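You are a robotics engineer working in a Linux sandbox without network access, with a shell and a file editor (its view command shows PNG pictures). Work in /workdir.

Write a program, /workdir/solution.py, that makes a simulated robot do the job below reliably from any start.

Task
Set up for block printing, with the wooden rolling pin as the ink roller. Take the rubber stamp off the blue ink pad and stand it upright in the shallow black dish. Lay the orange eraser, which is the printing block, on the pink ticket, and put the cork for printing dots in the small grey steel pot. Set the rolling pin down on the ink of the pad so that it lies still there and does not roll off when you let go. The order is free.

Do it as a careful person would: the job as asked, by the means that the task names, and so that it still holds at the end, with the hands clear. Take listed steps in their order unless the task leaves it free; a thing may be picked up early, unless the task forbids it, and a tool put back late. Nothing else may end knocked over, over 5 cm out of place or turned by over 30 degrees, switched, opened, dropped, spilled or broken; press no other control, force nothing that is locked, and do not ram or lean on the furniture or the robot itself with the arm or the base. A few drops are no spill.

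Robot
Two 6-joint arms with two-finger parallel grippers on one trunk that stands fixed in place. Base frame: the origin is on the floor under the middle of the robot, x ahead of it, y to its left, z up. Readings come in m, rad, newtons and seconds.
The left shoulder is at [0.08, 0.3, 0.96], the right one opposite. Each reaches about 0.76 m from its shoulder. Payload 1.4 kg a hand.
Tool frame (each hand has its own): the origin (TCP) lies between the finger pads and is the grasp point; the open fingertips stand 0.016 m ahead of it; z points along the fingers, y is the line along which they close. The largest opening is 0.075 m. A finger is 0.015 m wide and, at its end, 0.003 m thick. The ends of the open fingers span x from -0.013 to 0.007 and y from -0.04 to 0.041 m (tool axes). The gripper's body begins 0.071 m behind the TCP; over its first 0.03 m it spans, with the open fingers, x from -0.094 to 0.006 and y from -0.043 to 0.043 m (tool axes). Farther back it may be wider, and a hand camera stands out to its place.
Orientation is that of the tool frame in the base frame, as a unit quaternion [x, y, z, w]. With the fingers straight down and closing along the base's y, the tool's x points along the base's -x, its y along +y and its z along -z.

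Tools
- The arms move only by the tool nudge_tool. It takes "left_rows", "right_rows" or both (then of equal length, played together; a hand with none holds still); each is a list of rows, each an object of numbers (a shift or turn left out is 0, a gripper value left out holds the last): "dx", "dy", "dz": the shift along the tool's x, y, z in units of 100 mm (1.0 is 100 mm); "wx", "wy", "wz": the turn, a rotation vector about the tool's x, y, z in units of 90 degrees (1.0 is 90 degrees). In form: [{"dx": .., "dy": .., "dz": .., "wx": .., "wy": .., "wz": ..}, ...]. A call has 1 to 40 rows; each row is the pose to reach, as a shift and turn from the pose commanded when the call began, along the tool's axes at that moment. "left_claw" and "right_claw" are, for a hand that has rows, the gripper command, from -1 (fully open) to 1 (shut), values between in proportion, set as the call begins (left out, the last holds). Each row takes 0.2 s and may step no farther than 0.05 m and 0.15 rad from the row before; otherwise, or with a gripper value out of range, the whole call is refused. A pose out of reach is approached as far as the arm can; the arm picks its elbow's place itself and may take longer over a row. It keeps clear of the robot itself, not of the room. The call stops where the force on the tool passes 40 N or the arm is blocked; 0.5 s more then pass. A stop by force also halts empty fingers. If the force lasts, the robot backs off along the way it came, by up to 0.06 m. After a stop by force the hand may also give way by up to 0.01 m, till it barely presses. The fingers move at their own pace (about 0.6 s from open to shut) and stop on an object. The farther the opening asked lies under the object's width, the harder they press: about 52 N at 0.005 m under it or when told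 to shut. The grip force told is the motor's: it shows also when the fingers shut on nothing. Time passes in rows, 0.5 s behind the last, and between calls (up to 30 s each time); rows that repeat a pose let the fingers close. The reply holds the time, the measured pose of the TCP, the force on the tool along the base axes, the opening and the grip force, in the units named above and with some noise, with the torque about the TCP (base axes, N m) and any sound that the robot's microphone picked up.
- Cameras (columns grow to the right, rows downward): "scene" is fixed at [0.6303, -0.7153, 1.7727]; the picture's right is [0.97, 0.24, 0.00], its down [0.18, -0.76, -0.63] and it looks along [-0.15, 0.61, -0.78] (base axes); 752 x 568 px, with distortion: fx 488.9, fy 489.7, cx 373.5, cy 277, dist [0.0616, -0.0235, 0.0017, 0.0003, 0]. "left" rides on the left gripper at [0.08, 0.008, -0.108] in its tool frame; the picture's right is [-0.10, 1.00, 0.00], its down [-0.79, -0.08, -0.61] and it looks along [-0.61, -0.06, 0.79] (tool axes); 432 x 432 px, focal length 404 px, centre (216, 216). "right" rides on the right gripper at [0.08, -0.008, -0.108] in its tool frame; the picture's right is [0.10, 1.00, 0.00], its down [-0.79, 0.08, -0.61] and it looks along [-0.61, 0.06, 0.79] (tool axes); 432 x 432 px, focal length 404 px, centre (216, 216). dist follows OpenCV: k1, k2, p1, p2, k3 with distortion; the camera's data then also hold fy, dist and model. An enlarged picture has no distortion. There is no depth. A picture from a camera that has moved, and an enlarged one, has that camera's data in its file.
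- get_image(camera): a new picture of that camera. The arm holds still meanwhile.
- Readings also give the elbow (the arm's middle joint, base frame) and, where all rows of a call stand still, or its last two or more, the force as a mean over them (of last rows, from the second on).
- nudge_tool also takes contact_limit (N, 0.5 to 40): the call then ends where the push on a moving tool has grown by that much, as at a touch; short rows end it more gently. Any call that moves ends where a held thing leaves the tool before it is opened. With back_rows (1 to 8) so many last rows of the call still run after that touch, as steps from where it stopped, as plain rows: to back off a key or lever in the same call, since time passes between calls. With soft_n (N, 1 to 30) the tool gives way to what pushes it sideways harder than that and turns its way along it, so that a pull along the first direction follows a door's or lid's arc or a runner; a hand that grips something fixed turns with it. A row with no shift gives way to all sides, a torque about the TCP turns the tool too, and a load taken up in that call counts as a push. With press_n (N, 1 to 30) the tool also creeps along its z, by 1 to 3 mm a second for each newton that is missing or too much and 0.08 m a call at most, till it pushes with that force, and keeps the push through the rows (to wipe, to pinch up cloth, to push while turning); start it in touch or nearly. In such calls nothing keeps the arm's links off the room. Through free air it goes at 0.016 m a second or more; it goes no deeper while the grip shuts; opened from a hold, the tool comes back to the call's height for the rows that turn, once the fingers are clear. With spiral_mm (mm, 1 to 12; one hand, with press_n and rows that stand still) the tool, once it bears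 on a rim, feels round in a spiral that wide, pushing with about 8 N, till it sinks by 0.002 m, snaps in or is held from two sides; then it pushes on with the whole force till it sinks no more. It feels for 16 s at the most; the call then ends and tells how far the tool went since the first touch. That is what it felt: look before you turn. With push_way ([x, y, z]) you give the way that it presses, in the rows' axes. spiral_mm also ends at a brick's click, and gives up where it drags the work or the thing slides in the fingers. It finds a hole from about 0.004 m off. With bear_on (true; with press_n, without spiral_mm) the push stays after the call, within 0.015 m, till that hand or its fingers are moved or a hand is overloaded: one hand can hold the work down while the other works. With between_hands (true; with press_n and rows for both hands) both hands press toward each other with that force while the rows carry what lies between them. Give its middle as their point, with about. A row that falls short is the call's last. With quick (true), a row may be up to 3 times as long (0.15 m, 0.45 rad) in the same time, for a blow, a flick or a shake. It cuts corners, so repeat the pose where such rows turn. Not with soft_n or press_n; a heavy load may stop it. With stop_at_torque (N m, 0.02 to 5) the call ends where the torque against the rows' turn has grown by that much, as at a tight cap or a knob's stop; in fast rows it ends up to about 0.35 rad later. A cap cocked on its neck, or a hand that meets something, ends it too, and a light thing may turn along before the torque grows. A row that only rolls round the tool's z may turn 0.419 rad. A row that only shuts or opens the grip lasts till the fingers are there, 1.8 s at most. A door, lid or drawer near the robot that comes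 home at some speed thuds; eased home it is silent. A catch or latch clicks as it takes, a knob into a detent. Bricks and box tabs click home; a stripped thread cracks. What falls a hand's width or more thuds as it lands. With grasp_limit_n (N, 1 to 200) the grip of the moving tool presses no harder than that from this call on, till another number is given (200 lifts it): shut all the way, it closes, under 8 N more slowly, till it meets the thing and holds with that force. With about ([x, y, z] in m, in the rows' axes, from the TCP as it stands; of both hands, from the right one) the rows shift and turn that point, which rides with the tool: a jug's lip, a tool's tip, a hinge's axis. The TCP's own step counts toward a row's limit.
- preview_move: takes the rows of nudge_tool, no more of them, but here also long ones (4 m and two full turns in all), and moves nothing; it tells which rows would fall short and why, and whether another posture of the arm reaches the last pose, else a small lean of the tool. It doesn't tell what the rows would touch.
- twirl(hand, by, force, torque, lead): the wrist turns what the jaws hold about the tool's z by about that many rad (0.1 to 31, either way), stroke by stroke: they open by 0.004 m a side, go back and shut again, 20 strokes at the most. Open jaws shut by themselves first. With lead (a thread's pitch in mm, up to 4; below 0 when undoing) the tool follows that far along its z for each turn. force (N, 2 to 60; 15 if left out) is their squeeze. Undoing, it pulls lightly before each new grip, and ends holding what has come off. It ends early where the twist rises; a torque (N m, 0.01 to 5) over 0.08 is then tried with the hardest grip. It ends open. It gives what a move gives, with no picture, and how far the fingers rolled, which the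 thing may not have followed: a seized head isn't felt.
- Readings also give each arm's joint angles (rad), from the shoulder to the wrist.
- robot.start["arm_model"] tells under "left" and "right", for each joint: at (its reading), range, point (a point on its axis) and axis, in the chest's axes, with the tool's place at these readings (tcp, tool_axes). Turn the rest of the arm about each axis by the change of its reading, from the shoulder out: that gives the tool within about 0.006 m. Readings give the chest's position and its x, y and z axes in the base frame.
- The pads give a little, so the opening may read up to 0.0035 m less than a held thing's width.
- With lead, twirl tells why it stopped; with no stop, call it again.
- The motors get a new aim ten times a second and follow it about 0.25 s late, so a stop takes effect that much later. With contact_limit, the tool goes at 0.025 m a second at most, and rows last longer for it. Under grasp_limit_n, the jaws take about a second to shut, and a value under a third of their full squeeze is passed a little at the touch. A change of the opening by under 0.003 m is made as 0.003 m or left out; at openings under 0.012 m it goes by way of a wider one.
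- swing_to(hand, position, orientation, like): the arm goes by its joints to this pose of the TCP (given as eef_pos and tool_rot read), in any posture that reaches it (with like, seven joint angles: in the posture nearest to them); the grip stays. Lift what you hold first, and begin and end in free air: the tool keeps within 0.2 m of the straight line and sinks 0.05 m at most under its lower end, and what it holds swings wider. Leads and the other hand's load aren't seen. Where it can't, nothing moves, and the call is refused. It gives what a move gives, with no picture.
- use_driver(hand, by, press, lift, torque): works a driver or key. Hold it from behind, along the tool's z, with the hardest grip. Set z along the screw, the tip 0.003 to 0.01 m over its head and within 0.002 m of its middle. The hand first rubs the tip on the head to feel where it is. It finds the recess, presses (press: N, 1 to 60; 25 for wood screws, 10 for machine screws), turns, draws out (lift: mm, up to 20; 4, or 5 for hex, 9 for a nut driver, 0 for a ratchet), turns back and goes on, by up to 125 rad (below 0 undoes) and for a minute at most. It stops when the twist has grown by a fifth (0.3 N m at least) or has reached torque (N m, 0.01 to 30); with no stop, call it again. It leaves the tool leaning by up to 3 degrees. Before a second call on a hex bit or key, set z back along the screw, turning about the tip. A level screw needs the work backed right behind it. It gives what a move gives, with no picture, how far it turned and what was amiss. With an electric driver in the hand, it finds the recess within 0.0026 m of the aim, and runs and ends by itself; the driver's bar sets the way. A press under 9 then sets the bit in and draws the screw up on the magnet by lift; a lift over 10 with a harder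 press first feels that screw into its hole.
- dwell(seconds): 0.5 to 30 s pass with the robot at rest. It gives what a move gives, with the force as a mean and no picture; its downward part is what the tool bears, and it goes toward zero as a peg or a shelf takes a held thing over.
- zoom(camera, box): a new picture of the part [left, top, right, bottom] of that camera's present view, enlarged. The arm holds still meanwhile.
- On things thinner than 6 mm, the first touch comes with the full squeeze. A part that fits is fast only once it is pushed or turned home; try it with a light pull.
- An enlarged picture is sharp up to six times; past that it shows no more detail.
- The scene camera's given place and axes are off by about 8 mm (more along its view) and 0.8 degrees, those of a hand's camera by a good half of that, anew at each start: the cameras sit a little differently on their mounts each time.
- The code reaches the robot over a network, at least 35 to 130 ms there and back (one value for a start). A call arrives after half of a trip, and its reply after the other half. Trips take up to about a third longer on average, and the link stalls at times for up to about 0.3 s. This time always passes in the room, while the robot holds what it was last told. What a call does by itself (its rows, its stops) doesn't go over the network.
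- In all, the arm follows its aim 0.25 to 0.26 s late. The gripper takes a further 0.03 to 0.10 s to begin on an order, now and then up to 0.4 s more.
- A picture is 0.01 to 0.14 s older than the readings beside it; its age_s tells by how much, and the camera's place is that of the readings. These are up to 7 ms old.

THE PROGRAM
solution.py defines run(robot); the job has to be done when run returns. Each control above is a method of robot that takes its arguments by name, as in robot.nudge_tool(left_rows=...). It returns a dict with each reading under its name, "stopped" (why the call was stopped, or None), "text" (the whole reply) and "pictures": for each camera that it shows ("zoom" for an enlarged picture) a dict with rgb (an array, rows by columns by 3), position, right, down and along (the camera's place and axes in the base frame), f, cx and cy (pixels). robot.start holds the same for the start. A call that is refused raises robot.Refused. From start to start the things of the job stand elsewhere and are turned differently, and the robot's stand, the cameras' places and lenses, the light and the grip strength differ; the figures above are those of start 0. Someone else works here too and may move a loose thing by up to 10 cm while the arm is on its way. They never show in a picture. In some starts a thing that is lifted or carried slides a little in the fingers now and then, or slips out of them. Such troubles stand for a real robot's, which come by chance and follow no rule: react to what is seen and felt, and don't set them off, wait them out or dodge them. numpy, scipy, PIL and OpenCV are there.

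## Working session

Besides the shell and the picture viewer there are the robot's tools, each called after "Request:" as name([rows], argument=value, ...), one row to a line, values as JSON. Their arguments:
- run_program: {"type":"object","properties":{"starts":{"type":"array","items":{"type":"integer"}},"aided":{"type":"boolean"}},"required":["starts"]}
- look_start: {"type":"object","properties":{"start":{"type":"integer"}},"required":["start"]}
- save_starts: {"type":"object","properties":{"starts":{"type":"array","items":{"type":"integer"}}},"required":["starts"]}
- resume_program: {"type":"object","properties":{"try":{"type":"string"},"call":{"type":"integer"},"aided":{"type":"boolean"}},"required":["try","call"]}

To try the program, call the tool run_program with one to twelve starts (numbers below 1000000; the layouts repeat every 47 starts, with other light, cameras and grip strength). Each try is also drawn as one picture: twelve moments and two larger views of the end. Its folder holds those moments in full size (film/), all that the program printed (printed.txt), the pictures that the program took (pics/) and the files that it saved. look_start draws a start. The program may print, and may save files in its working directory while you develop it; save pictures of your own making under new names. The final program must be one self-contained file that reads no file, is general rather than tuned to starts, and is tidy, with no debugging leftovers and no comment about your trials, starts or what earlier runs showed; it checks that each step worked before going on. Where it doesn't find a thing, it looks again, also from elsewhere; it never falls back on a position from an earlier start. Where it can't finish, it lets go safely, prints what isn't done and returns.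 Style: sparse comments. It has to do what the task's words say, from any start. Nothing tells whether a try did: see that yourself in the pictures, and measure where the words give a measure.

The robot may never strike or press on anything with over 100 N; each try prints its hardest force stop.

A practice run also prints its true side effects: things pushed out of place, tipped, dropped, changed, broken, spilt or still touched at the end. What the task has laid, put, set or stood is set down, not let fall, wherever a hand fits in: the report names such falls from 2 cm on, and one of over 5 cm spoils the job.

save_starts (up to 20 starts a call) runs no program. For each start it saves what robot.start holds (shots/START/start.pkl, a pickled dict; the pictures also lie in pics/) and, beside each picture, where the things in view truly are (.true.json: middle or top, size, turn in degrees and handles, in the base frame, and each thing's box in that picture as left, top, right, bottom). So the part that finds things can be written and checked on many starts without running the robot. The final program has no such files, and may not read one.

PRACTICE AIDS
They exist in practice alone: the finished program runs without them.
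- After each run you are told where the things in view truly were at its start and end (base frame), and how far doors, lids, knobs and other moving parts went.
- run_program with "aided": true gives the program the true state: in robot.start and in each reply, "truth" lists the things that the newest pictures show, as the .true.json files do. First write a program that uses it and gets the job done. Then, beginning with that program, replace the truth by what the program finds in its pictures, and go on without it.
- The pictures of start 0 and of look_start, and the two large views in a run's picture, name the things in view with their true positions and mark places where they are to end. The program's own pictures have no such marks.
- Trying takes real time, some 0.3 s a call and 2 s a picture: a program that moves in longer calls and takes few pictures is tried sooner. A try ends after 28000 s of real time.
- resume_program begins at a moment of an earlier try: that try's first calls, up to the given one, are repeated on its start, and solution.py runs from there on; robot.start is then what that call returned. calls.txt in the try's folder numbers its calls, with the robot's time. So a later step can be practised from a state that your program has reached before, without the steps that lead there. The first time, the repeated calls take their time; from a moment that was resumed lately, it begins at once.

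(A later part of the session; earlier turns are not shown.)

```bash
cd /workdir; cat src/g_plan.py
```

```text
# Ways to take each thing: places on it (mm), headings against its long axis and the most skew (degrees),
# width (mm), the lean that is still easy (degrees), and a cost.
GRIPS = {
    "stamp": [([(0, 0, 62)], np.arange(0, 360, 10), 0, 31, 14, 0)],
    "fallen stamp": [([(0, 0, 61)], [heading], 15, 31, 8, 0) for heading in (0, 180)],
    "pin": [([(0, 0, 0)], [0, 180], 0, 55, 20, 0), ([(0, 0, 9)], [0, 180], 0, 55, 20, 2.5)],
    "eraser": [(grid(span(16, 8), [0], [0]), [0, 180], 35, 22, 8, 0), ([(0, 0, 0)], [90, 270], 5, 62, 3, 3)],
    "cork": [(grid(span(10, 5), [0], [0]), [0, 180], 30, 20, 12, 0), ([(0, 0, 0)], [90, 270], 10, 40, 6, 1.5)],
}
GOALS = {"stamp": "dish", "cork": "pot", "eraser": "ticket", "pin": "pad"}
SMALL = ("eraser", "cork")
FLOORS = {"dish": 0.005, "pot": 0.003, "ticket": 0.002, "pad": 0.016}
SLACK = 0.024, 0.012  # a fully stretched arm is imprecise
Move = namedtuple("Move", "cost tool hover gap")
Plan = namedtuple("Plan", "cost arm pick width")


def attitude(heading, lean, tilt):
    """Fingers down, tilted forward about their closing line and leant sideways."""
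    return about(UP, heading) @ about(EX, lean) @ about(EY, -tilt) @ DOWN


def shortfall(value, wanted, scale):
    return (np.maximum(wanted - value, 0) / scale) ** 2


def nearness(points, radii, obstacles):
    free = np.full(points.shape[:-2], 0.05)
    for thing in obstacles:
        if length(points[..., ::5, :] - thing.pose.p).min(initial=1) < thing.radius + 0.1:
            free = np.minimum(free, (thing.distance(points) - radii).min(-1))
    return free


def room(tools, gap, obstacles, fingers_low=True):
    """The free distance round the hand at each pose."""
    points = hand_points(tools, gap)
    height = points[..., 2] - RADII - COUNTER + 0.02 * fingers_low * IN_FINGER
    return np.minimum(height.min(-1), nearness(points, RADII, obstacles))


def grips(thing):
    """Yields the width and the tool poses that take the thing alike, with their openings and costs."""
    kind, axis = (f"fallen {thing.name}", thing.pose.R[:, 2]) if thing.is_upset() else (thing.name, thing.pose.R[:, 0])
    bottom = thing.pose.apply(thing.skin)[:, 2].min()
    tilts = np.r_[-20:40:5, 40:53:2.5] if kind in SMALL else np.r_[-45:71:5]
    for places, headings, most_skew, width, easy_lean, extra in GRIPS.get(kind, []):
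        places = np.array(places) / 1000
        place, heading, skew = grid(np.arange(len(places)), headings, span(most_skew, 5)).T
        centres, skew = thing.pose.apply(places)[place.astype(int)], skew * DEG
        heading = np.arctan2(axis[1], axis[0]) + heading * DEG + skew
        flat = extra + (skew / (20 * DEG)) ** 2 + (places[place.astype(int), 0] / 0.014) ** 2
        for lean, tilt in grid(span(2 * easy_lean, easy_lean / 3), tilts) * DEG:
            R = attitude(heading, lean, tilt)
            spare = 0.024 if thing.name == "stamp" else 0.02 - 0.02 * abs(lean) * (thing.name != "pin")
            gap = np.minimum(width / 1000 / np.cos(skew) + 0.024 * np.tan(abs(skew)) + spare, OPEN)
            tools = Pose(centres - R @ ([0, 0, 0.01] if kind in SMALL else [-0.004, 0, 0]), R)
            lift = bottom + 0.0005 - (hand_points(tools, gap)[..., 2] - RADII)[:, IN_FINGER].min(-1)
            tools = tools.shifted(np.outer(lift if kind in SMALL else np.maximum(lift, 0), UP))
            closing = R[..., 1]
            aside = ((centres - tools.p) * closing).sum(-1) / (1 - closing[:, 2] ** 2)
            tools = tools.shifted(closing * [1, 1, 0] * aside[:, None])
            yield width / 1000, tools, gap, flat + (lean / (easy_lean * DEG)) ** 2 + (tilt / (45 * DEG)) ** 2


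def settled(hold, thing):
    """A thing's pose in the tool's frame once the fingers have centred it and turned it to lie along them."""
    if thing.name == "stamp":
        return hold.shifted(-EY * hold.apply(0.062 * UP[None])[0, 1])
    axis = hold.R[:, 0]
    square = np.sign(axis[1]) * EY if abs(axis[1]) > 0.8 else unit(axis * [1, 0, 1])
    R = turn(np.cross(axis, square)) @ hold.R
    return Pose(hold.p * [1, 0, 1], R)


def resting(thing, spots, turns):
    """The thing's poses for every pair of a spot to rest on and a rotation, with the indices of both."""
    i, j = grid(np.arange(len(spots)), np.arange(len(turns))).T
    depth = (turns[:, 2] @ thing.skin.T).min(-1)
    return Pose(spots[i] - np.outer(depth[j], UP), turns[j]), i, j


def goal_poses(thing, goal, beside):
    """Poses in which the thing may be left on its goal, and their costs."""
    floor = goal.pose.shifted(UP * FLOORS[goal.name])
    if thing.name == "pin":
        offsets = grid(span(0.02, 0.01), span(0.008, 0.008), [0])
        yaw = span(90, 5) * DEG
        poses, i, j = resting(thing, floor.apply(offsets), about(UP, goal.pose.yaw + yaw))
        cost = (length(offsets / [0.015, 0.007, 1]) ** 2)[i] + 2 * np.hypot(1, yaw[j] / (15 * DEG)) - 2
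        cost += shortfall(nearness(poses.apply(thing.skin), 0, beside), 0.009, 0.002)
        k, flip, roll = grid(np.argsort(cost)[:150], [0, 180], span(45, 5)).T
        k = k.astype(int)
        return Pose(poses.p[k], poses.R[k] @ about(UP, flip * DEG) @ about(EX, roll * DEG)), cost[k]
    if thing.name == "stamp":
        offsets = np.vstack([circle(0, 0, 1), circle(0.009, 0)])
        yaw, roll, pitch = grid(np.arange(0, 360, 10), span(6, 6), span(6, 6)).T * DEG
        poses, i, j = resting(thing, floor.apply(offsets), about(UP, yaw) @ about(EX, roll) @ about(EY, pitch))
        return poses, 1.5 * (i > 0) + (np.hypot(roll, pitch)[j] / (4 * DEG)) ** 2
    offsets = grid(span(0.045, 0.015), span(0.024, 0.012), [0])
    yaw, roll, pitch = grid(np.arange(0, 360, 15), span(12, 12), span(10, 10)).T * DEG
    poses, i, j = resting(thing, floor.apply(offsets), about(UP, yaw) @ about(EX, roll) @ about(EY, pitch))
    corners = floor.local(poses.apply(grid([-0.031, 0.031], [-0.011, 0.011], [0])))
    inside = ([0.0635, 0.038] - abs(corners[..., :2])).min((1, 2))
    return poses, (shortfall(inside, 0.006, 0.007) + (length(offsets)[i] / 0.03) ** 2
                   + (roll[j] / (10 * DEG)) ** 2 + (pitch[j] / (7 * DEG)) ** 2)


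def pot_tools(arm, load, pot):
    """Tool poses that hold the cork low in the pot, and their costs."""
    way = pot.pose.p - arm.linkage.points[0]
    heading, lean, tilt, depth = grid(np.arctan2(way[1], way[0]) / DEG + span(110, 22), span(36, 6),
                                      np.arange(-18, 43, 6), [0.02, 0.026, 0.032, 0.038, 0.044]).T
    R = attitude(heading * DEG, lean * DEG, tilt * DEG)
    points = np.concatenate([hand_points(Pose(R=R), 0.03)[:, IN_FINGER], Pose(R=R).apply(load[::4])], 1)
    bottom = points[..., 2].min(1)
    inside = (points[..., 2] < (bottom + depth + 0.004)[:, None])[..., None]
    middle = (np.where(inside, points, -1).max(1) + np.where(inside, points, 1).min(1)) / 2
    tools = Pose(pot.pose.p + np.c_[-middle[:, :2], 0.065 - depth - bottom], R)
    fall = tools.apply(load[::4])[..., 2].min(1) - pot.pose.p[2] - FLOORS["pot"]
    return tools, (np.maximum(fall - 0.014, 0) / 0.008) ** 2 + (np.hypot(lean, tilt) / 30) ** 2


def best_move(arm, tools, gap, cost, obstacles, rise, load=None, limit=np.inf, floor=None):
    """The cheapest tool pose that the arm reaches with room to spare, on its way in as well."""
    slack = arm.reach(tools)
    cost = np.where(slack > 0.003, cost + shortfall(slack, *SLACK), np.inf)
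    gap, order, best = np.broadcast_to(gap, cost.shape), np.argsort(cost), None
    for first in range(0, min(len(order), 1500), 50):
        some = order[first:first + 50]
        some = some[cost[some] < limit]
        if not len(some):
            break
        ends = tools[some]
        inward, closing = unit((arm.linkage.points[0] - ends.p) * [1, 1, 0]), ends.R[..., 1]
        away = np.full_like(inward, np.nan)
        for slant in (0.9, 0.6, 0.4, 0.2, 0):
            way = UP + slant * inward
            way -= closing * (way * closing).sum(-1, keepdims=True)
            way *= rise / way[:, 2:]
            reached = arm.reach(ends.shifted(way)) > np.minimum(slack[some], 0.008) - 0.001
            away[reached] = way[reached]
        stages = ends.shifted(np.linspace(0, 1, 6)[:, None, None] * np.nan_to_num(away))
        free = room(stages, gap[some], obstacles).min(0)
        if load is not None:
            beside = [thing for thing in obstacles if thing is not floor]
            free = np.minimum(free, nearness(stages.apply(load), 0, beside).min(0))
        total = cost[some] + shortfall(free, 0.009, 0.0035)
        total[(free < 0.002) | np.isnan(away[:, 0])] = np.inf
        i = total.argmin()
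        if total[i] < limit:
            limit = total[i]
            best = Move(limit, ends[i], ends[i].shifted(away[i]), gap[some[i]])
    return best


def margin(tools, free, slope, wanted):
    """By how much a path keeps the wanted distance, which it may build up from both ends at a slope."""
    ramps = [length(tools.p - tools.p[end]) * slope + free[end] - 0.004 for end in (0, -1)]
    return (free - np.minimum(np.minimum(*ramps), wanted)).min()


def route(arm, q, gap, obstacles, load=None):
    """Joint waypoints to q, with the shoulder raised just enough to pass over everything."""
    best = -np.inf, None
    ends = arm.tool(np.array([arm.q, q]))
    for level in np.r_[0, ends.p[:, 2].min() + np.r_[0.02:0.13:0.02, 0.16, 0.2]]:
        lever = length((ends.p - arm.linkage.points[1])[:, :2])
        lifts = np.outer(np.maximum(level - ends.p[:, 2], 0) / lever, SHOULDER)
        corners = np.array([arm.q, arm.q - lifts[0], q - lifts[1], q])
        tools = arm.tool(np.vstack([np.linspace(a, b, n) for a, b, n in zip(corners, corners[1:], (6, 50, 6))]))
        free = room(tools, gap, obstacles, fingers_low=False)
        if load is not None:
            points = tools.apply(load)
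            free = np.minimum.reduce([free, nearness(points, 0, obstacles), points[..., 2].min(-1) - COUNTER])
        spare = margin(tools, free, 0.3, 0.022)
        if load is None:
            spare = min(spare, margin(tools, (hand_points(tools, gap)[..., 2] - RADII).min(-1) - COUNTER, 0.5, 0.1))
        if spare > best[0]:
            best = spare, corners[1:]
        if spare > 0:
            break
    return best[1]


class Planner:
    """Chooses grips and releases among the things as they stand."""

    def __init__(self, scene):
        self.scene, self.arms, self.things = scene, scene.arms, scene.things
        self.failed = {name: [] for name in GOALS}

    def obstacles(self, but=None):
        return [thing for thing in self.scene.placed() if thing.name != "ticket" and thing is not but]

    def onto_goal(self, thing):
        goal = self.things[GOALS[thing.name]]
        if not goal.pose:
            raise Trouble(f"the {goal.name} is not to be found")
        beside = [other for other in self.obstacles(thing) if other is not goal]
        return goal, None if thing.name == "cork" else goal_poses(thing, goal, beside)

    def aside(self, thing):
        """Poses on bare wood from which the thing is easily taken on to its goal, and their costs."""
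        goal = self.things[GOALS[thing.name]].pose or thing.pose
        shoulder = min((arm.linkage.points[0] for arm in self.arms), key=lambda p: length(p - goal.p))
        spots = grid(np.arange(0.45, 0.68, 0.02), np.arange(-0.24, 0.3, 0.02), [COUNTER])
        way = (spots - shoulder)[:, :2]
        cost = shortfall(0.47, length(way), 0.08) + (length(spots - thing.pose.p) / 0.25) ** 2
        poses, i, j = resting(thing, spots, about(UP, np.arange(0, 360, 15) * DEG))
        askew = wrap(2 * (poses.yaw - np.arctan2(way[i, 1], way[i, 0]))) / 2
        cost = cost[i] + (askew / (30 * DEG)) ** 2 * (thing.name in SMALL)
        free, edges = self.scene.clearing(thing, poses)
        cost += shortfall(free, 0.035, 0.01) + shortfall(edges, 0.07, 0.018)
        best = np.argsort(cost)[:400]
        roll, pitch = grid(span(*{"stamp": (6, 6), "eraser": (12, 12)}.get(thing.name, (45, 15))), span(8, 8)).T * DEG
        k, m = grid(best, np.arange(len(roll))).T
        R = poses.R[k] @ about(EX, roll[m]) @ about(EY, pitch[m])
        poses = Pose(spots[i[k]] - np.outer((R[:, 2] @ thing.skin.T).min(-1), UP), R)
        return None, (poses, cost[k] + (pitch[m] / (7 * DEG)) ** 2 + (roll[m] / roll.max()) ** 2)

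    def vantage(self, arm, point):
        """A tool pose from which the hand's camera looks down on the point."""
        heading, lean, tilt, distance = grid(np.arange(0, 360, 20), span(30, 15), span(40, 10), [0.2, 0.26]).T
        R = attitude(heading * DEG, lean * DEG, tilt * DEG)
        sight = R @ arm.mount.R @ unit(np.array([0, -0.2, 1]))
        tools = Pose(point - distance[:, None] * sight - R @ arm.mount.p, R)
        cost = (np.arccos(-sight[:, 2]) / (15 * DEG)) ** 2 + distance + shortfall(tools.p[:, 2], COUNTER + 0.12, 0.02)
        return best_move(arm, tools, arm.gap, cost, self.obstacles(), 0.001)

    def shifts(self, thing):
        """Free ways along which to slide the thing, with the costs of where it would then lie."""
        angle, distance = grid(np.arange(0, 360, 15) * DEG, np.arange(0.03, 0.125, 0.015)).T
        shifts = distance[:, None] * about(UP, angle)[..., 0]
        free, edges = self.scene.clearing(thing, thing.pose.shifted(np.linspace(0.2, 1, 8)[:, None, None] * shifts))
        ends, access = thing.pose.p + shifts, []
        for arm in self.arms:
            way = (ends - arm.linkage.points[0])[:, :2]
            tools = Pose(ends + 0.012 * UP, attitude(np.arctan2(way[:, 1], way[:, 0]), 0, 40 * DEG))
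            access.append(shortfall(0.57, length(way), 0.04) + shortfall(room(tools, 0.05, self.obstacles(thing)), 0.012, 0.008))
        cost = np.min(access, 0) + shortfall(free[-1], 0.04, 0.015) + shortfall(edges[-1], 0.07, 0.018) + 10 * distance
        if thing.is_upset() and thing.name in SMALL:
            cost += 20 * (unit(shifts) @ thing.pose.R[:, 0]) ** 2 + (distance / 0.03) ** 2
        order = np.argsort(cost)
        order = order[free.min(0)[order] >= min(0.005, self.scene.clearing(thing, thing.pose)[0])]
        return zip(shifts[order], cost[order])

    def drag(self, thing):
        """How to draw a thing nearer or tip it flat under the shut fingertips: arm, move, and shift."""
        if self.scene.over("dish", thing.pose.p, -0.02):
            return None
        skin, axis, obstacles = thing.pose.apply(thing.skin), thing.pose.R[:, 0], self.obstacles(thing)
        top = skin[skin[:, 2] > skin[:, 2].max() - 0.002]
        along, heading, lean, tilt = grid(span(0.6, 0.3), np.arange(0, 360, 15), span(65, 5), span(50, 10)).T
        R = attitude(heading * DEG, lean * DEG, tilt * DEG)
        tips = hand_points(Pose(R=R), 0)[:, :4] - np.outer(RADII[:4], UP)
        spots = top.mean(0) + np.outer(along, axis * [1, 1, 0] * np.ptp(top @ axis) / 2)
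        tools = Pose(spots - tips[np.arange(len(R)), tips[..., 2].argmin(1)], R)
        cost = (along / 0.4) ** 2 + 4 * (1 + R[:, 2, 2])
        best, limit, ways = None, 40, list(self.shifts(thing))
        for arm in self.arms:
            able = np.flatnonzero(arm.reach(tools) > 0.003)
            able = able[room(tools[able], 0, obstacles) > 0.006]
            able = able[np.argsort(cost[able] + shortfall(arm.reach(tools[able]), *SLACK))]
            able = np.r_[able[:100], able[100::len(able) // 200 + 1]]
            for shift, worth in ways if len(able) else []:
                if worth + cost[able].min() >= limit:
                    break
                stages = tools[able].shifted(np.linspace(0.125, 1, 8)[:, None, None] * shift)
                free = room(stages, 0, obstacles).min(0)
                total = worth + cost[able] + shortfall(free, 0.015, 0.005)
                total[(free < 0.006) | (arm.reach(tools[able].shifted(shift)) < 0.003)] = np.inf
                if move := best_move(arm, tools[able], 0, total, obstacles, 0.03, limit=limit):
                    best, limit = (arm, move, shift), move.cost
        return best

    def pick(self, arm, thing, tools, gap, cost, limit=np.inf):
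        """The best of the grips, shunning the attitudes of those that have failed."""
        rise = {"stamp": 0.045, "pin": 0.055}.get(thing.name, 0.04)
        cost = cost + sum(4 * ((tools.R * R).sum((1, 2)) > 2.93) for R in self.failed[thing.name])
        return best_move(arm, tools, gap, cost, self.obstacles(), rise, limit=limit)

    def place(self, arm, thing, hold, width, target, limit=np.inf):
        """The best release of the held thing at a target: what it goes on, and its poses unless in the pot."""
        (goal, poses), load = target, hold.apply(thing.skin[::3])
        gap = min(width + (0.02 if thing.name == "pin" else 0.012), OPEN)
        if poses is None:
            tools, cost = pot_tools(arm, hold.apply(thing.skin), goal)
            return best_move(arm, tools, gap - 0.003, cost, self.obstacles(thing), 0.06, load, limit)
        tools, cost = poses[0] * hold.inverse(), poses[1]
        if thing.name == "pin":
            cost = cost + (np.arcsin(tools.R[:, 2, 1]) / (18 * DEG)) ** 2
        rise = 0.045 if thing.name == "stamp" else 0.035
        return best_move(arm, tools, gap, cost, self.obstacles(thing), rise, load, limit, goal)

    def transfer(self, thing, target, limit):
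        """The cheapest plan that brings the thing to the target."""
        options = []
        for width, tools, gap, cost in grips(thing):
            for arm in self.arms:
                reached = arm.reach(tools) > 0.003
                if reached.any():
                    options.append((cost[reached].min(), arm, width, tools, gap, cost))
        best = None
        for bound, arm, width, *grip in sorted(options, key=lambda option: option[0]):
            if bound >= limit:
                break
            if not (pick := self.pick(arm, thing, *grip, limit)):
                continue
            hold = settled(pick.tool.inverse() * thing.pose, thing)
            if place := self.place(arm, thing, hold, width, target, limit - pick.cost):
                limit = pick.cost + place.cost
                best = Plan(limit, arm, pick, width)
        return best
```

```bash
cd /workdir; cat src/h_scene.py
```

```text
PARKED = np.array([-1.4, -0.25, 1.1, 1.2, 1.57, 0])
READY = np.array([0, -0.25, 1.1, 1.2, 1.57, 0])
OUTLOOKS = np.array([[0.3, 0.4, 1, 1.2, 1.3, -1.9], [0.8, 0.5, 1.3, 0.65, 2.4, -0.9], [0.6, 0, 1.5, 1.2, 2.3, -0.6],
                     [-0.1, 0.4, 1, 1.3, 0.7, 0.8], [0.4, 0.3, 1, 1.4, 1.6, 1], [0.5, -0.1, 1.7, 0.7, 1.5, 1.7]])
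FLOOR_SIZES = {"dish": 0.055, "pot": 0.035, "ticket": (0.0635, 0.038), "pad": (0.055, 0.036)}
SURE, STILL_THERE, SCORE = 0.5, 0.38, attrgetter("score")
SPOTS = grid(np.arange(0.36, 0.86, 0.005), np.arange(-0.64, 0.64, 0.005), [COUNTER])


class Scene:
    """What is known of the counter, and the ways of looking at it."""

    def __init__(self, robot):
        self.robot, self.things = robot, make_things()
        self.arms = [Arm(robot, side) for side in SIDES]
        self.overview = View.of(robot.start["pictures"]["scene"])
        self.twist = np.zeros(6)
        self.first = self.chart = self.bare = None
        self.held, self.potted, self.calibrated = None, False, False

    def placed(self):
        return [thing for thing in self.things.values() if thing.pose]

    def others(self, thing):
        return [(other, other.pose) for other in self.placed() if other is not thing]

    def over(self, name, points, margin=0.0):
        """Which points lie over the floor of the dish, the pot, the ticket or the pad's ink."""
        base = self.things[name].pose
        if not base:
            return np.zeros(points.shape[:-1], bool)
        half, flat = np.array(FLOOR_SIZES[name]) - margin, abs(base.local(points)[..., :2])
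        return (flat < half).all(-1) if half.size == 2 else length(flat) < half

    def relief(self, points):
        """The height of the counter, the ticket, the pad, its lid or the dish under each point."""
        height = COUNTER + FLOORS["ticket"] * self.over("ticket", points)
        if pad := self.things["pad"].pose:
            x, y, _ = np.moveaxis(pad.local(points), -1, 0)
            height += (abs(x) < 0.055) * (abs(y - 0.036) < 0.072) * np.where(y < 0.036, 0.014, 0.006)
        if dish := self.things["dish"].pose:
            height += np.interp(length(dish.local(points)[..., :2]), [0.052, 0.071, 0.075], [0.005, 0.032, 0.032], right=0)
        return height

    def rests_on(self, thing, spots):
        """The spots, raised onto what the thing would rest on there."""
        spots = spots.copy()
        if thing.name in GOALS:
            spots[:, 2] = self.relief(spots) + 0.002 * (thing.name == "pin") * self.over("pad", spots)
        return spots

    def bedded(self, thing, pose, eye):
        """A pose of rest on the relief that looks alike from the eye, and how much higher it lies."""
        tilts, rise = turn(grid(span(24, 3), span(24, 3), [0]) * DEG), 0.0
        for _ in range(2):
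            middle = pose.apply(thing.skin).mean(0)
            tilted = Pose(middle, tilts) * pose.shifted(-middle)
            points = tilted.apply(thing.skin)
            lifts = (self.relief(points) - points[..., 2]).max(-1)
            pose = tilted[lifts.argmin()].shifted((eye - middle) / (eye - middle)[2] * lifts.min())
            rise += lifts.min()
        return pose, rise

    def land(self, pose):
        """The held thing has left the hand in this pose; it is expected at rest straight below."""
        thing, self.held = self.held, None
        spot = self.rests_on(thing, np.array([[*pose.p[:2], COUNTER]]))[0]
        thing.pose, thing.last_seen = Pose(spot, about(UP, pose.yaw)) * thing.rests[0], spot
        if self.over("pot", spot, -0.01):
            thing.pose = None

    def lies_on(self, name, base, margin=0.0):
        thing = self.things[name]
        return bool(thing.pose) and thing is not self.held and bool(self.over(base, thing.pose.p, margin))

    def is_done(self, name):
        if name == "cork":
            return self.potted
        thing, margin = self.things[name], {"stamp": 0.025, "eraser": 0.008, "pin": 0.016}[name]
        if not self.lies_on(name, GOALS[name], margin) or thing.pose.R[2, 2] < np.cos(10 * DEG):
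            return False
        return name != "eraser" or self.over("ticket", thing.pose.apply(thing.skin)).mean() > 0.75

    def tile(self, x, y, half):
        """An enlarged part of the scene camera's view, with the arms masked."""
        uv = self.overview.project(grid([x - 0.25, x + 0.25], [y - half, y + half], [COUNTER]))
        size = np.array(self.overview.mask.shape[::-1])
        box = np.r_[uv.min(0).clip(0, size - 60), uv.max(0).clip(60, size)].astype(int).tolist()
        view = View.of(self.robot.zoom(camera="scene", box=box)["pictures"]["zoom"])
        view.pose = view.pose.moved(self.twist)
        for arm in self.arms:
            arm.hide_in(view)
        return view

    def tiles(self):
        return [self.tile(0.6, y, 0.17) for y in (-0.42, -0.14, 0.14, 0.42)]

    def hand_view(self, arm):
        """Takes the hand's picture and corrects the arm's pose by it."""
        q, view = arm.picture(self.robot.get_image(camera=arm.side)["pictures"][arm.side])
        if register(self.chart, view, self.placed(), rough=False):
            arm.drift = view.pose * arm.camera(q).inverse()
        view.pose = arm.drift * arm.camera(q)
        return view

    def clearing(self, thing, poses):
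        """How far the thing would lie from other things, and from the counter's edges and clutter."""
        points = poses.apply(thing.skin[::5])
        edges = sample(self.bare, (points - MAP_CORNER)[..., 1::-1] / MAP_CELL).min(-1)
        return nearness(points, 0, [other for other, _ in self.others(thing)]), edges

    def search(self, thing, views, near=None):
        """The best sighting of the thing, anywhere or within the reach of a shove from a place."""
        spots = SPOTS if near is None else SPOTS[length((SPOTS - near)[:, :2]) < 0.14]
        spots, others = self.rests_on(thing, spots), self.others(thing)
        best, ways = UNSEEN, [thing.rests] + [thing.upsets] * (thing.handled and bool(thing.upsets))

        def rate(pose):
            score, seen, pose = judge(thing, pose, views, sliding(thing, 0.008), others)
            if "new" in views[0].maps and not (thing.pose and length(pose.p - thing.pose.p) < thing.radius):
                score -= 0.2 * (1 - sample(views[0].colour("new"), views[0].project(pose.apply(thing.skin))).mean())
            return Sighting(score * ramp(seen, 0.15, 0.4), seen, pose)

        for view, rests in product(views, ways):
            for found in map(rate, candidates(thing, view, spots, rests, others)):
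                if len(ways) > 1 and found.score > 0.4:
                    pose, rise = self.bedded(thing, found.pose, view.pose.p)
                    if abs(rise) > 0.002:
                        best = max(best, rate(pose), key=SCORE)
                        found = found._replace(score=found.score - 4 * abs(rise))
                best = max(best, found, key=SCORE)
        return rate(best.pose) if best.score > 0.4 else UNSEEN

    def locate(self, thing, views, anywhere=False):
        """Refits the thing, or finds it elsewhere; it is lost if its place is in sight and empty."""
        stay = judge(thing, thing.pose, views, sliding(thing, 0.005), self.others(thing)) if thing.pose else UNSEEN
        best = stay if stay.seen > 0.3 else UNSEEN
        for near in ([thing.pose.p] if thing.pose else []) + [None] * anywhere:
            if near is not None or best.score < max(0.85 * thing.score, SURE):
                found = self.search(thing, views, near)
                if found.score > max(best.score + 0.03, SURE, 0.75 * thing.score):
                    best = found
        if best.score > STILL_THERE:
            thing.pose, thing.last_seen = best.pose, best.pose.p
            thing.score = thing.score or best.score
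        elif stay.seen > 0.3:
            thing.pose = None

    def loose(self):
        """The things that can be seen where they lie."""
        return [thing for thing in self.things.values()
                if thing is not self.held and not (thing.name == "cork" and self.potted)]

    def update(self, views, wanted):
        """Locates the wanted thing and any that has left its place; tells how far the farthest has moved."""
        moved = 0.0
        for thing in self.loose():
            if not (before := thing.pose):
                continue
            sharp = [view for view in views if view.grain_at(before.p) < 0.0025]
            if thing is not wanted:
                sighting = judge(thing, before, sharp, sliding(thing, 0.005), self.others(thing))
                if sighting.seen < 0.6 or sighting.score > 0.7 * thing.score:
                    continue
            self.locate(thing, views if thing is wanted else sharp)
            if thing is not wanted:
                thing.pose = thing.pose or before
            moved = max(moved, thing.apart(before) if thing.pose else np.inf)
        return moved

    def locate_all(self, tiles):
        view = mosaic(tiles)
        if self.first:
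            view.compare(self.first)
        for thing in self.loose():
            self.locate(thing, [view], anywhere=True)
        return view

    def draw_map(self, tiles):
        view = self.locate_all(tiles)
        self.first = self.first or view
        self.chart, wood = grain(view, self.placed())
        foreign = cv2.morphologyEx(np.uint8(wood == 0), cv2.MORPH_OPEN, np.ones((7, 7)))
        for thing in self.placed():
            view.hide(thing.pose.apply(thing.skin), 0.012, foreign)
        self.bare = cv2.distanceTransform(1 - foreign, cv2.DIST_L2, 3) * MAP_CELL

    def cork_in_pot(self, view):
        points = grid(span(0.03, 0.002), span(0.03, 0.002), [0.064])
        uv = view.project(self.things["pot"].pose.apply(points[length(points[:, :2]) < 0.03]))
        return np.mean(view.shows(uv) & (sample(view.colour("grey"), uv) < 0.2)) > 0.1

    def calibrate(self):
        tiles = self.tiles()
        self.draw_map(tiles)
        shots, pictures = [], {arm: [] for arm in self.arms}
        for arm in self.arms:
            arm.follow([READY], 0.035)
            for q in OUTLOOKS:
                arm.follow([q], 0.035)
                pictures[arm].append(self.robot.get_image(camera=arm.side)["pictures"][arm.side])
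                q, view = arm.picture(pictures[arm][-1])
                if matches := register(self.chart, view, self.placed(), rough=True):
                    shots.append((arm, q, view, matches))
            arm.follow([READY, PARKED], 0.035)
        self.twist = adjust(tiles[0].pose, self.arms, shots)
        for arm in self.arms:
            arm.find_fingers(pictures[arm])
        for thing in self.things.values():
            thing.pose, thing.score = None, 0.0
        self.first, self.calibrated = None, True
```

```bash
cd /workdir; cat src/i_job.py; cat dev/mk.sh dev/hook.py
```

```text
class Job:
    """The steps of the job, each checked before the next."""

    def __init__(self, robot):
        self.robot, self.scene = robot, Scene(robot)
        self.arms, self.things = self.scene.arms, self.scene.things
        self.planner = Planner(self.scene)
        self.hold = self.empty_bias = None
        self.tries = dict.fromkeys(GOALS, 0)

    def travel(self, arm, q):
        if abs(arm.q - PARKED).max() < 0.1:
            arm.follow([READY], 0.035)
        held = self.scene.held
        load = self.hold.apply(held.skin[::3]) if held else None
        arm.follow(route(arm, q, arm.gap, self.planner.obstacles(held), load), 0.02 if held else 0.035)

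    def park(self, arm):
        if abs(arm.q - PARKED).max() > 0.1:
            self.travel(arm, READY)
            arm.bias, arm.drift = np.zeros(6), Pose()
            arm.follow([PARKED], 0.035)
        if arm.astray:
            arm.swing(PARKED)

    def park_other(self, arm):
        self.park(self.arms[1 - self.arms.index(arm)])

    def survey(self):
        for arm in self.arms:
            self.park(arm)
        self.scene.draw_map(self.scene.tiles())

    def peek(self, point):
        """A hand's picture of the point from above, if a hand gets there."""
        moves = [(move, arm) for arm in self.arms if (move := self.planner.vantage(arm, point))]
        if not moves:
            return None
        move, arm = min(moves, key=lambda item: item[0].cost)
        self.park_other(arm)
        self.travel(arm, arm.joints(move.tool))
        return self.scene.hand_view(arm)

    def check_pot(self, expected):
        pot = self.things["pot"]
        view = pot.pose and self.peek(pot.pose.p + UP * 0.05)
        if view:
            self.scene.update([view], pot)
        self.scene.potted = self.scene.cork_in_pot(view) if view and pot.pose else expected

    def hunt(self, thing):
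        """Looks for a thing with the hands' cameras, from where it was last seen outward."""
        if thing.name == "cork":
            self.check_pot(False)
        points = grid([0.48, 0.66], span(0.45, 0.15), [COUNTER])
        for point in sorted(points, key=lambda p: length(p - thing.last_seen)):
            if thing.pose or thing not in self.scene.loose():
                break
            if view := self.peek(point):
                self.scene.locate(thing, [view], anywhere=True)
        for arm in self.arms:
            self.park(arm)
        if not thing.pose:
            self.scene.first = None

    def check_hold(self, arm, views):
        """Corrects the place of the held thing in the hand, if it has clearly slid."""
        held, tool = self.scene.held, arm.tool(arm.q)
        x, y, z = tool.R.T
        twists = np.array([np.r_[x, 0, 0, 0], np.r_[z, 0, 0, 0], np.r_[0, 0, 0, y / max(held.radius, 0.03)]])
        same, slid = (judge(held, tool * self.hold, views, twists * reach, self.scene.others(held))
                      for reach in (0.001, 0.014))
        if slid.seen > 0.25 and slid.score > max(same.score + 0.06, SURE):
            self.hold = tool.inverse() * slid.pose
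        held.pose = tool * self.hold

    def confirm_held(self, arm):
        thing = self.scene.held
        if thing and arm.gap < 0.008:
            self.scene.land(arm.tool(arm.q) * self.hold)
            arm.follow([arm.q - 0.15 * SHOULDER], 0.01)
            raise Trouble(f"the {thing.name} has slipped out")

    def look(self, arm, wanted=None):
        """Looks with the hand and the scene camera; tells how far anything has moved."""
        self.confirm_held(arm)
        tool, held = arm.tool(arm.q), self.scene.held
        if held:
            held.pose = tool * self.hold
        views = [self.scene.hand_view(arm), self.scene.tile(*tool.p[:2], 0.24)]
        if held:
            self.check_hold(arm, views)
        return self.scene.update(views, wanted)

    def confirm_places(self, arm, wanted=None):
        if (moved := self.look(arm, wanted)) > 0.01:
            raise (Misjudged if moved < 0.025 else Trouble)("something is not where it was")

    def descend(self, arm, hover, tool, stop):
        """Comes in from the hover pose to a height above the tool pose, looking again halfway."""
        way = hover.p - tool.p
        arm.settle(hover, 0.003, 3)
        free = arm.bias
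        try:
            arm.settle(tool.shifted(way / 2), 0.0025, 2)
            self.confirm_places(arm)
            arm.settle(tool.shifted(way / way[2] * (stop + 0.008)), 0.0025, 2)
            if arm.settle(tool.shifted(way / way[2] * stop), 0.0015, 3) > 0.0065:
                raise Blocked("something is in the way")
        except Trouble:
            arm.bias = free
            if arm.tool(arm.q).p[2] < hover.p[2]:
                arm.line(hover)
            raise

    def press(self, arm, tool, most=0.015, early=np.inf):
        """Lowers the hand to the pose and on until it is lightly borne, at most so early."""
        height = np.inf
        for depth in np.arange(0.002, most, 0.003):
            arm.line(tool.shifted(-UP * depth), 0.002)
            before, height = height, arm.tool(arm.q).p[2] - tool.p[2]
            if max(0.003 - depth, before - 0.0015) < height < early:
                break

    def approach(self, arm, thing, move):
        """Brings the hand over the thing; returns the hover and tool poses, corrected by sight."""
        planned, q = thing.pose, arm.joints(move.hover)
        self.park_other(arm)
        arm.grip(move.gap)
        self.travel(arm, q - 0.13 * SHOULDER)
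        self.confirm_places(arm)
        self.travel(arm, q)
        self.confirm_places(arm, thing)
        thing.handled, shift = True, thing.shift_from(planned)
        return shift * move.hover, shift * move.tool

    def drag(self, thing, arm, move, shift):
        hover, tool = self.approach(arm, thing, move)
        self.descend(arm, hover, tool, 0.005)
        self.press(arm, tool, early=0.003)
        arm.bias = arm.bias + arm.joints(arm.tool(arm.q).shifted(-UP * 0.008)) - arm.q
        arm.line(arm.tool(arm.q).shifted(shift), 0.004)
        arm.line(arm.tool(arm.q).shifted(UP * 0.04), 0.004)

    def take(self, thing, plan):
        """Grips the thing; returns the move that would put it back."""
        arm, move = plan.arm, plan.pick
        hover, tool = self.approach(arm, thing, move)
        try:
            self.descend(arm, hover, tool, 0.005 if thing.name == "eraser" else 0.002)
            if thing.name == "eraser":
                self.press(arm, tool, early=0.003)
            arm.grip(0, grasp_limit_n=50 if thing.name == "pin" else 30)
            if not plan.width - 0.007 < arm.gap < plan.width + 0.005:
                raise Blocked(f"the {thing.name} was not gripped")
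        except Blocked:
            self.planner.failed[thing.name].append(tool.R)
            arm.grip(move.gap)
            arm.line(hover)
            raise
        tool = arm.tool(arm.q)
        self.scene.held, self.hold, self.empty_bias = thing, settled(tool.inverse() * thing.pose, thing), arm.bias
        return Move(0, tool, tool.shifted(0.6 * (move.hover.p - move.tool.p)), move.gap)

    def line_up(self, arm, thing, target):
        """Carries the thing over its target; returns the release, checked by sight."""
        for _ in range(4):
            goal, poses = target(thing)
            if not (move := self.planner.place(arm, thing, self.hold, arm.gap + 0.002, (goal, poses))):
                raise Trouble(f"the {thing.name} cannot be put there as it is held")
            self.travel(arm, arm.joints(move.hover))
            planned, hold = goal and goal.pose, self.hold
            moved = self.look(arm, goal)
            if moved == np.inf:
                raise Trouble(f"the {goal.name} has gone from its place")
            if moved < 0.01 and length(self.hold.apply(thing.skin) - hold.apply(thing.skin)).max() < 0.012:
                shift = goal.shift_from(planned) if goal else Pose()
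                slip = Pose(hold.p - self.hold.p) if poses else Pose()
                return Move(0, shift * move.tool * slip, shift * move.hover * slip, move.gap), not poses
        raise Trouble(f"the {thing.name} could not be lined up")

    def release(self, arm, thing, move):
        if thing.name == "pin":
            arm.unload(self.empty_bias)
            arm.grip(arm.gap + 0.006)
            arm.wait(2)
        arm.grip(move.gap)
        self.scene.land(arm.tool(arm.q) * self.hold)
        if thing.name == "pin":
            arm.wait(2)
        arm.line(move.hover, 0.004)

    def put(self, arm, thing, target):
        move, into_pot = self.line_up(arm, thing, target)
        self.descend(arm, move.hover, move.tool, 0 if into_pot else 0.007)
        if not into_pot:
            self.press(arm, move.tool)
        self.release(arm, thing, move)
        if into_pot:
            self.check_pot(True)

    def let_go(self, arm, thing, move):
        """Lowers the held thing from the hover pose until it is borne, and opens the hand."""
        with suppress(Trouble):
            self.travel(arm, arm.joints(move.hover))
            arm.settle(move.tool.shifted(UP * 0.007), 0.003, 2)
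        with suppress(Trouble):
            tool = arm.tool(arm.q)
            self.press(arm, tool, (tool * self.hold).apply(thing.skin)[:, 2].min() - COUNTER + 0.012)
        self.confirm_held(arm)
        self.release(arm, thing, move)

    def carry(self, arm, thing, target, back):
        """Sets the held thing down at the target or, failing that, aside or where it came from."""
        targets = [target] * 3 + [self.planner.aside]
        with suppress(Trouble):
            arm.settle(back.hover, 0.006, 2)
        while targets:
            target = targets.pop(0)
            try:
                if not self.things[GOALS[thing.name]].pose:
                    self.travel(arm, arm.joints(back.hover))
                    thing.pose = arm.tool(arm.q) * self.hold
                    self.scene.locate_all(self.scene.tiles())
                return self.put(arm, thing, target)
            except Trouble as trouble:
                if not self.scene.held:
                    raise
                arm.wait(1)
                self.confirm_held(arm)
                print(trouble)
                if isinstance(trouble, Blocked):
                    del targets[:-1]
        self.let_go(arm, thing, back)

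    def bring(self, thing):
        """Brings the thing to its goal or, where that is too hard, to a better place first."""
        for needed in (self.things[GOALS[thing.name]], thing):
            if not needed.pose:
                self.hunt(needed)
            if self.scene.is_done(thing.name):
                return
            if not needed.pose:
                self.tries[thing.name] += 2
                raise Trouble(f"the {needed.name} is not to be found")
        target = self.planner.onto_goal
        plan = self.planner.transfer(thing, target(thing), 20)
        if not plan or plan.cost > 7:
            if relay := self.planner.transfer(thing, self.planner.aside(thing), plan.cost - 3 if plan else 30):
                plan, target = relay, self.planner.aside
        awkward = not plan or (plan.pick.cost > 5 and self.tries[thing.name] < 3)
        if awkward and (thing.name in SMALL or (thing.is_upset() and not plan)) and (way := self.planner.drag(thing)):
            return self.drag(thing, *way)
        if not plan:
            if view := self.peek(thing.pose.p):
                self.scene.update([view], thing)
            raise Trouble(f"the {thing.name} is out of reach")
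        self.carry(plan.arm, thing, target, self.take(thing, plan))

    def next_thing(self):
        todo = [name for name in GOALS if not self.scene.is_done(name) and self.tries[name] < 8]
        if self.scene.lies_on("stamp", "pad"):
            todo = [name for name in todo if name != "pin"]
        return min(todo, key=lambda name: self.tries[name] // 3, default=None)

    def all_still(self):
        pin = self.things["pin"]
        before = pin.pose
        self.arms[0].wait(5)
        self.survey()
        return not self.next_thing() and not (before and pin.pose and pin.apart(before) > 0.004)

    def prepare(self):
        for arm in self.arms:
            arm.line(arm.tool(arm.q).shifted([-0.02, 0, max(0.0, 1.025 - arm.reading.p[2])]), 0.03)
            arm.follow([PARKED], 0.035)
            arm.swing(PARKED)
        self.scene.calibrate()

    def work(self):
        for _ in range(40):
            try:
                if not self.scene.calibrated:
                    self.prepare()
                self.survey()
                if name := self.next_thing():
                    self.tries[name] += 1
                    try:
                        self.bring(self.things[name])
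                    except Misjudged:
                        self.bring(self.things[name])
                elif self.all_still():
                    return
            except Trouble as trouble:
                print(trouble)
                if self.scene.held:
                    return


def run(robot):
    job = Job(robot)
    job.work()
    for name, goal in GOALS.items():
        if not job.scene.is_done(name):
            print(f"not done: the {name} is not in its place ({goal})")
#!/bin/bash
# mk.sh [extra files]: development build
cd /workdir; cat src/*.py "$@" dev/hook.py > solution.py; python3 -m py_compile solution.py


import pickle as _pk, time as _tm
np.set_printoptions(linewidth=200,suppress=True,precision=1)
_V=[];_R=[None];_LOG=[]
def _say(*a): _LOG.append(' '.join(map(str,(f"{_R[0].last['time']:.0f}s #{_R[0].n}",)+a)))
class Logged:
    def __init__(s,r): s._r=r;s.start=r.start;s.Refused=r.Refused;s.log=[('start',{},r.start)];s.last=r.start;s.n=0;s.truth={}
    def __getattr__(s,n):
        f=getattr(s._r,n)
        def g(**k):
            r=f(**k);s.log.append((n,k,r));s.n+=1
            if 'time' in r:s.last=r
            if r.get('stopped'):_say('STOPPED',r['stopped'])
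            for t in r.get('truth',[]):s.truth[t['name']+('_top' if 'top' in t else '')]=t
            return r
        return g
def _ang(R):
    lean=np.arcsin(R[2,1]);h=np.arctan2(-R[0,1],R[1,1]);M=about(EX,-lean)@about(UP,-h)@R@DOWN
    return f'h{h/DEG:.0f} l{lean/DEG:.0f} t{-np.arctan2(M[0,2],M[0,0])/DEG:.0f}'
def _wrap(cls,name,before=None,after=None):
    f=getattr(cls,name)
    def g(*a,**k):
        x=None
        try:x=before(*a,**k) if before else None
        except Exception as e:_say('HOOK',name,repr(e))
        r=f(*a,**k)
        try:after and after(r,x,*a,**k)
        except Exception as e:_say('HOOK',name,repr(e))
        return r
    setattr(cls,name,g)
def _draw(view,things):
    im=view.rgb[...,::-1].copy();im[view.mask==0]=im[view.mask==0]*.7+np.array([40,0,40])
    for t in things:
        P,N,W=t.outline(t.pose,view.pose.p);k=(W>0)&~hidden(P,view.pose.p,[(t,t.pose)])&(view.pose.local(P)[:,2]>.02)
        for u in view.project(P[k]): cv2.circle(im,(int(round(u[0])),int(round(u[1]))),1,(0,255,0),-1)
    return im
_J={};_judge=judge
def judge(thing,*a):
    r=_judge(thing,*a);_J.setdefault(thing.name,[]).append(r);return r
def _upd(r,x,s,views,*a,**k):
    _say('  see',' '.join(f"{n[:3]} {v[0].score:.2f}/{v[0].seen:.1f}"+(f">{max(z.score for z in v[1:]):.2f}" if v[1:] else '') for n,v in _J.items() if v[0].seen>0 or v[1:]),f'moved {r*1e3:.0f}','UPSET '+str(u) if (u:=[t.name for t in s.placed() if t.is_upset()]) else '','LOST '+str(m) if (m:=[n for n,t in s.things.items() if not t.pose and t in s.loose()]) else '');_J.clear()
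    ims=[_draw(v,s.placed()) for v in views];ims=[cv2.resize(i,(i.shape[1]*480//i.shape[0],480)) if i.shape[1]<1000 else i[60:620] for i in ims]
    _V.append((_R[0].n,[(v.rgb,v.pose.p,v.pose.R,v.focal,v.centre,v.mask) for v in views],{n:t.pose and (t.pose.p,t.pose.R) for n,t in s.things.items()},s.held and s.held.name))
    cv2.imwrite(f'see{_R[0].n:03d}.jpg',np.hstack(ims))
_wrap(Scene,'update',None,_upd)
_wrap(Scene,'locate_all',None,lambda r,x,s,t:_upd(0,x,s,[r]))
_wrap(Job,'peek',None,lambda r,x,s,p:_say('PEEK',p*1e3,bool(r)))
_reg=register
def register(chart,view,things,rough):
    p=view.pose;r=_reg(chart,view,things,rough);m=Pose([0,0,.135])
    if not rough or not r:_say('  reg',len(r[0]) if r else None,(p*m).twist_to(view.pose*m)*np.repeat([1e3,1/DEG],3))
    return r
_wrap(Scene,'calibrate',None,lambda r,x,s:_say('calibrated tips',[a.tip.p*1e3 for a in s.arms]))
_wrap(Job,'take',lambda s,t,p:_say('TAKE',t.name,p.arm.side,f'{p.pick.cost:.1f}/{p.cost:.1f}',_ang(p.pick.tool.R),p.pick.tool.p*1e3,f'gap {p.pick.gap*1e3:.0f}'),lambda r,x,s,t,p:_say('  gripped gap',p.arm.gap,'hold',s.hold.p*1e3))
_wrap(Planner,'drag',None,lambda r,x,s,t:r and _say('DRAG',t.name,r[0].side,f'{r[1].cost:.1f}',_ang(r[1].tool.R),r[1].tool.p*1e3,r[2]*1e3))
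_wrap(Arm,'unload',lambda a,b:a.tool(a.q).p,lambda r,x,a,b:_say('  unload shift',(a.tool(a.q).p-x)*1e3))
_wrap(Job,'put',lambda s,a,t,g:_say('PUT',g.__name__))
_wrap(Job,'descend',None,lambda r,x,s,a,h,t,stop:_say('  down',_ang(t.R),f'stop {stop*1e3:.0f} at',(a.tool(a.q).p-t.p)*1e3))
_wrap(Job,'press',None,lambda r,x,s,a,t,*m,**k:_say('  pressed at',(a.tool(a.q).p-t.p)*1e3,'aim',round((a.tool(a.target).p-t.p)[2]*1e3),'F',_R[0].last[a.side+'_ft_force']))
_wrap(Arm,'grip',lambda a,*k,**o:a.tool(a.q).p,lambda r,x,a,g,**o:_say(f'  grip {g*1e3:.0f} ->',a.gap*1e3,'shift',(a.tool(a.q).p-x)*1e3))
_wrap(Job,'look',lambda s,a,*t:s.hold,lambda r,x,s,a,*t:s.scene.held and x is not s.hold and _say('  slid',x.twist_to(s.hold)*np.repeat([1e3,1/DEG],3)))
_print=print
def print(*a): _say('PRINT',*a);_print(*a)
_run=run
def run(robot):
    r=_R[0]=Logged(robot);t=_tm.time();c=_tm.process_time()
    try:_run(r)
    except Exception as e:
        import traceback;_print('CRASH',repr(e),[f'{f.name}:{f.lineno}' for f in traceback.extract_tb(e.__traceback__)][-5:])
    finally:
        _print('real',round(_tm.time()-t),'cpu',round(_tm.process_time()-c),'sim',r.last['time'],'calls',r.n);_pk.dump(r.log,open('log.pkl','wb'))
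        _pk.dump(_V,open('views.pkl','wb'))
        open('trace.txt','w').write('\n'.join(_LOG)+'\n')
_line=Arm.line;_settle=Arm.settle
def _st(s,pose,*a):
    E=[]
    def line(p,*k): _line(s,p,*k);E.append(round(length(s.tool(s.q).p-pose.p)*1e3,1))
    s.line=line
    try:return _settle(s,pose,*a)
    finally:
        del s.line;_say('  settle',*E)
Arm.settle=_st
```

```bash
cd /workdir; bash dev/mk.sh; df -h /workdir | tail -1; du -sh runs
```

```text
/dev/vda        252G   12G   70G  15% /
9.6G	runs
```

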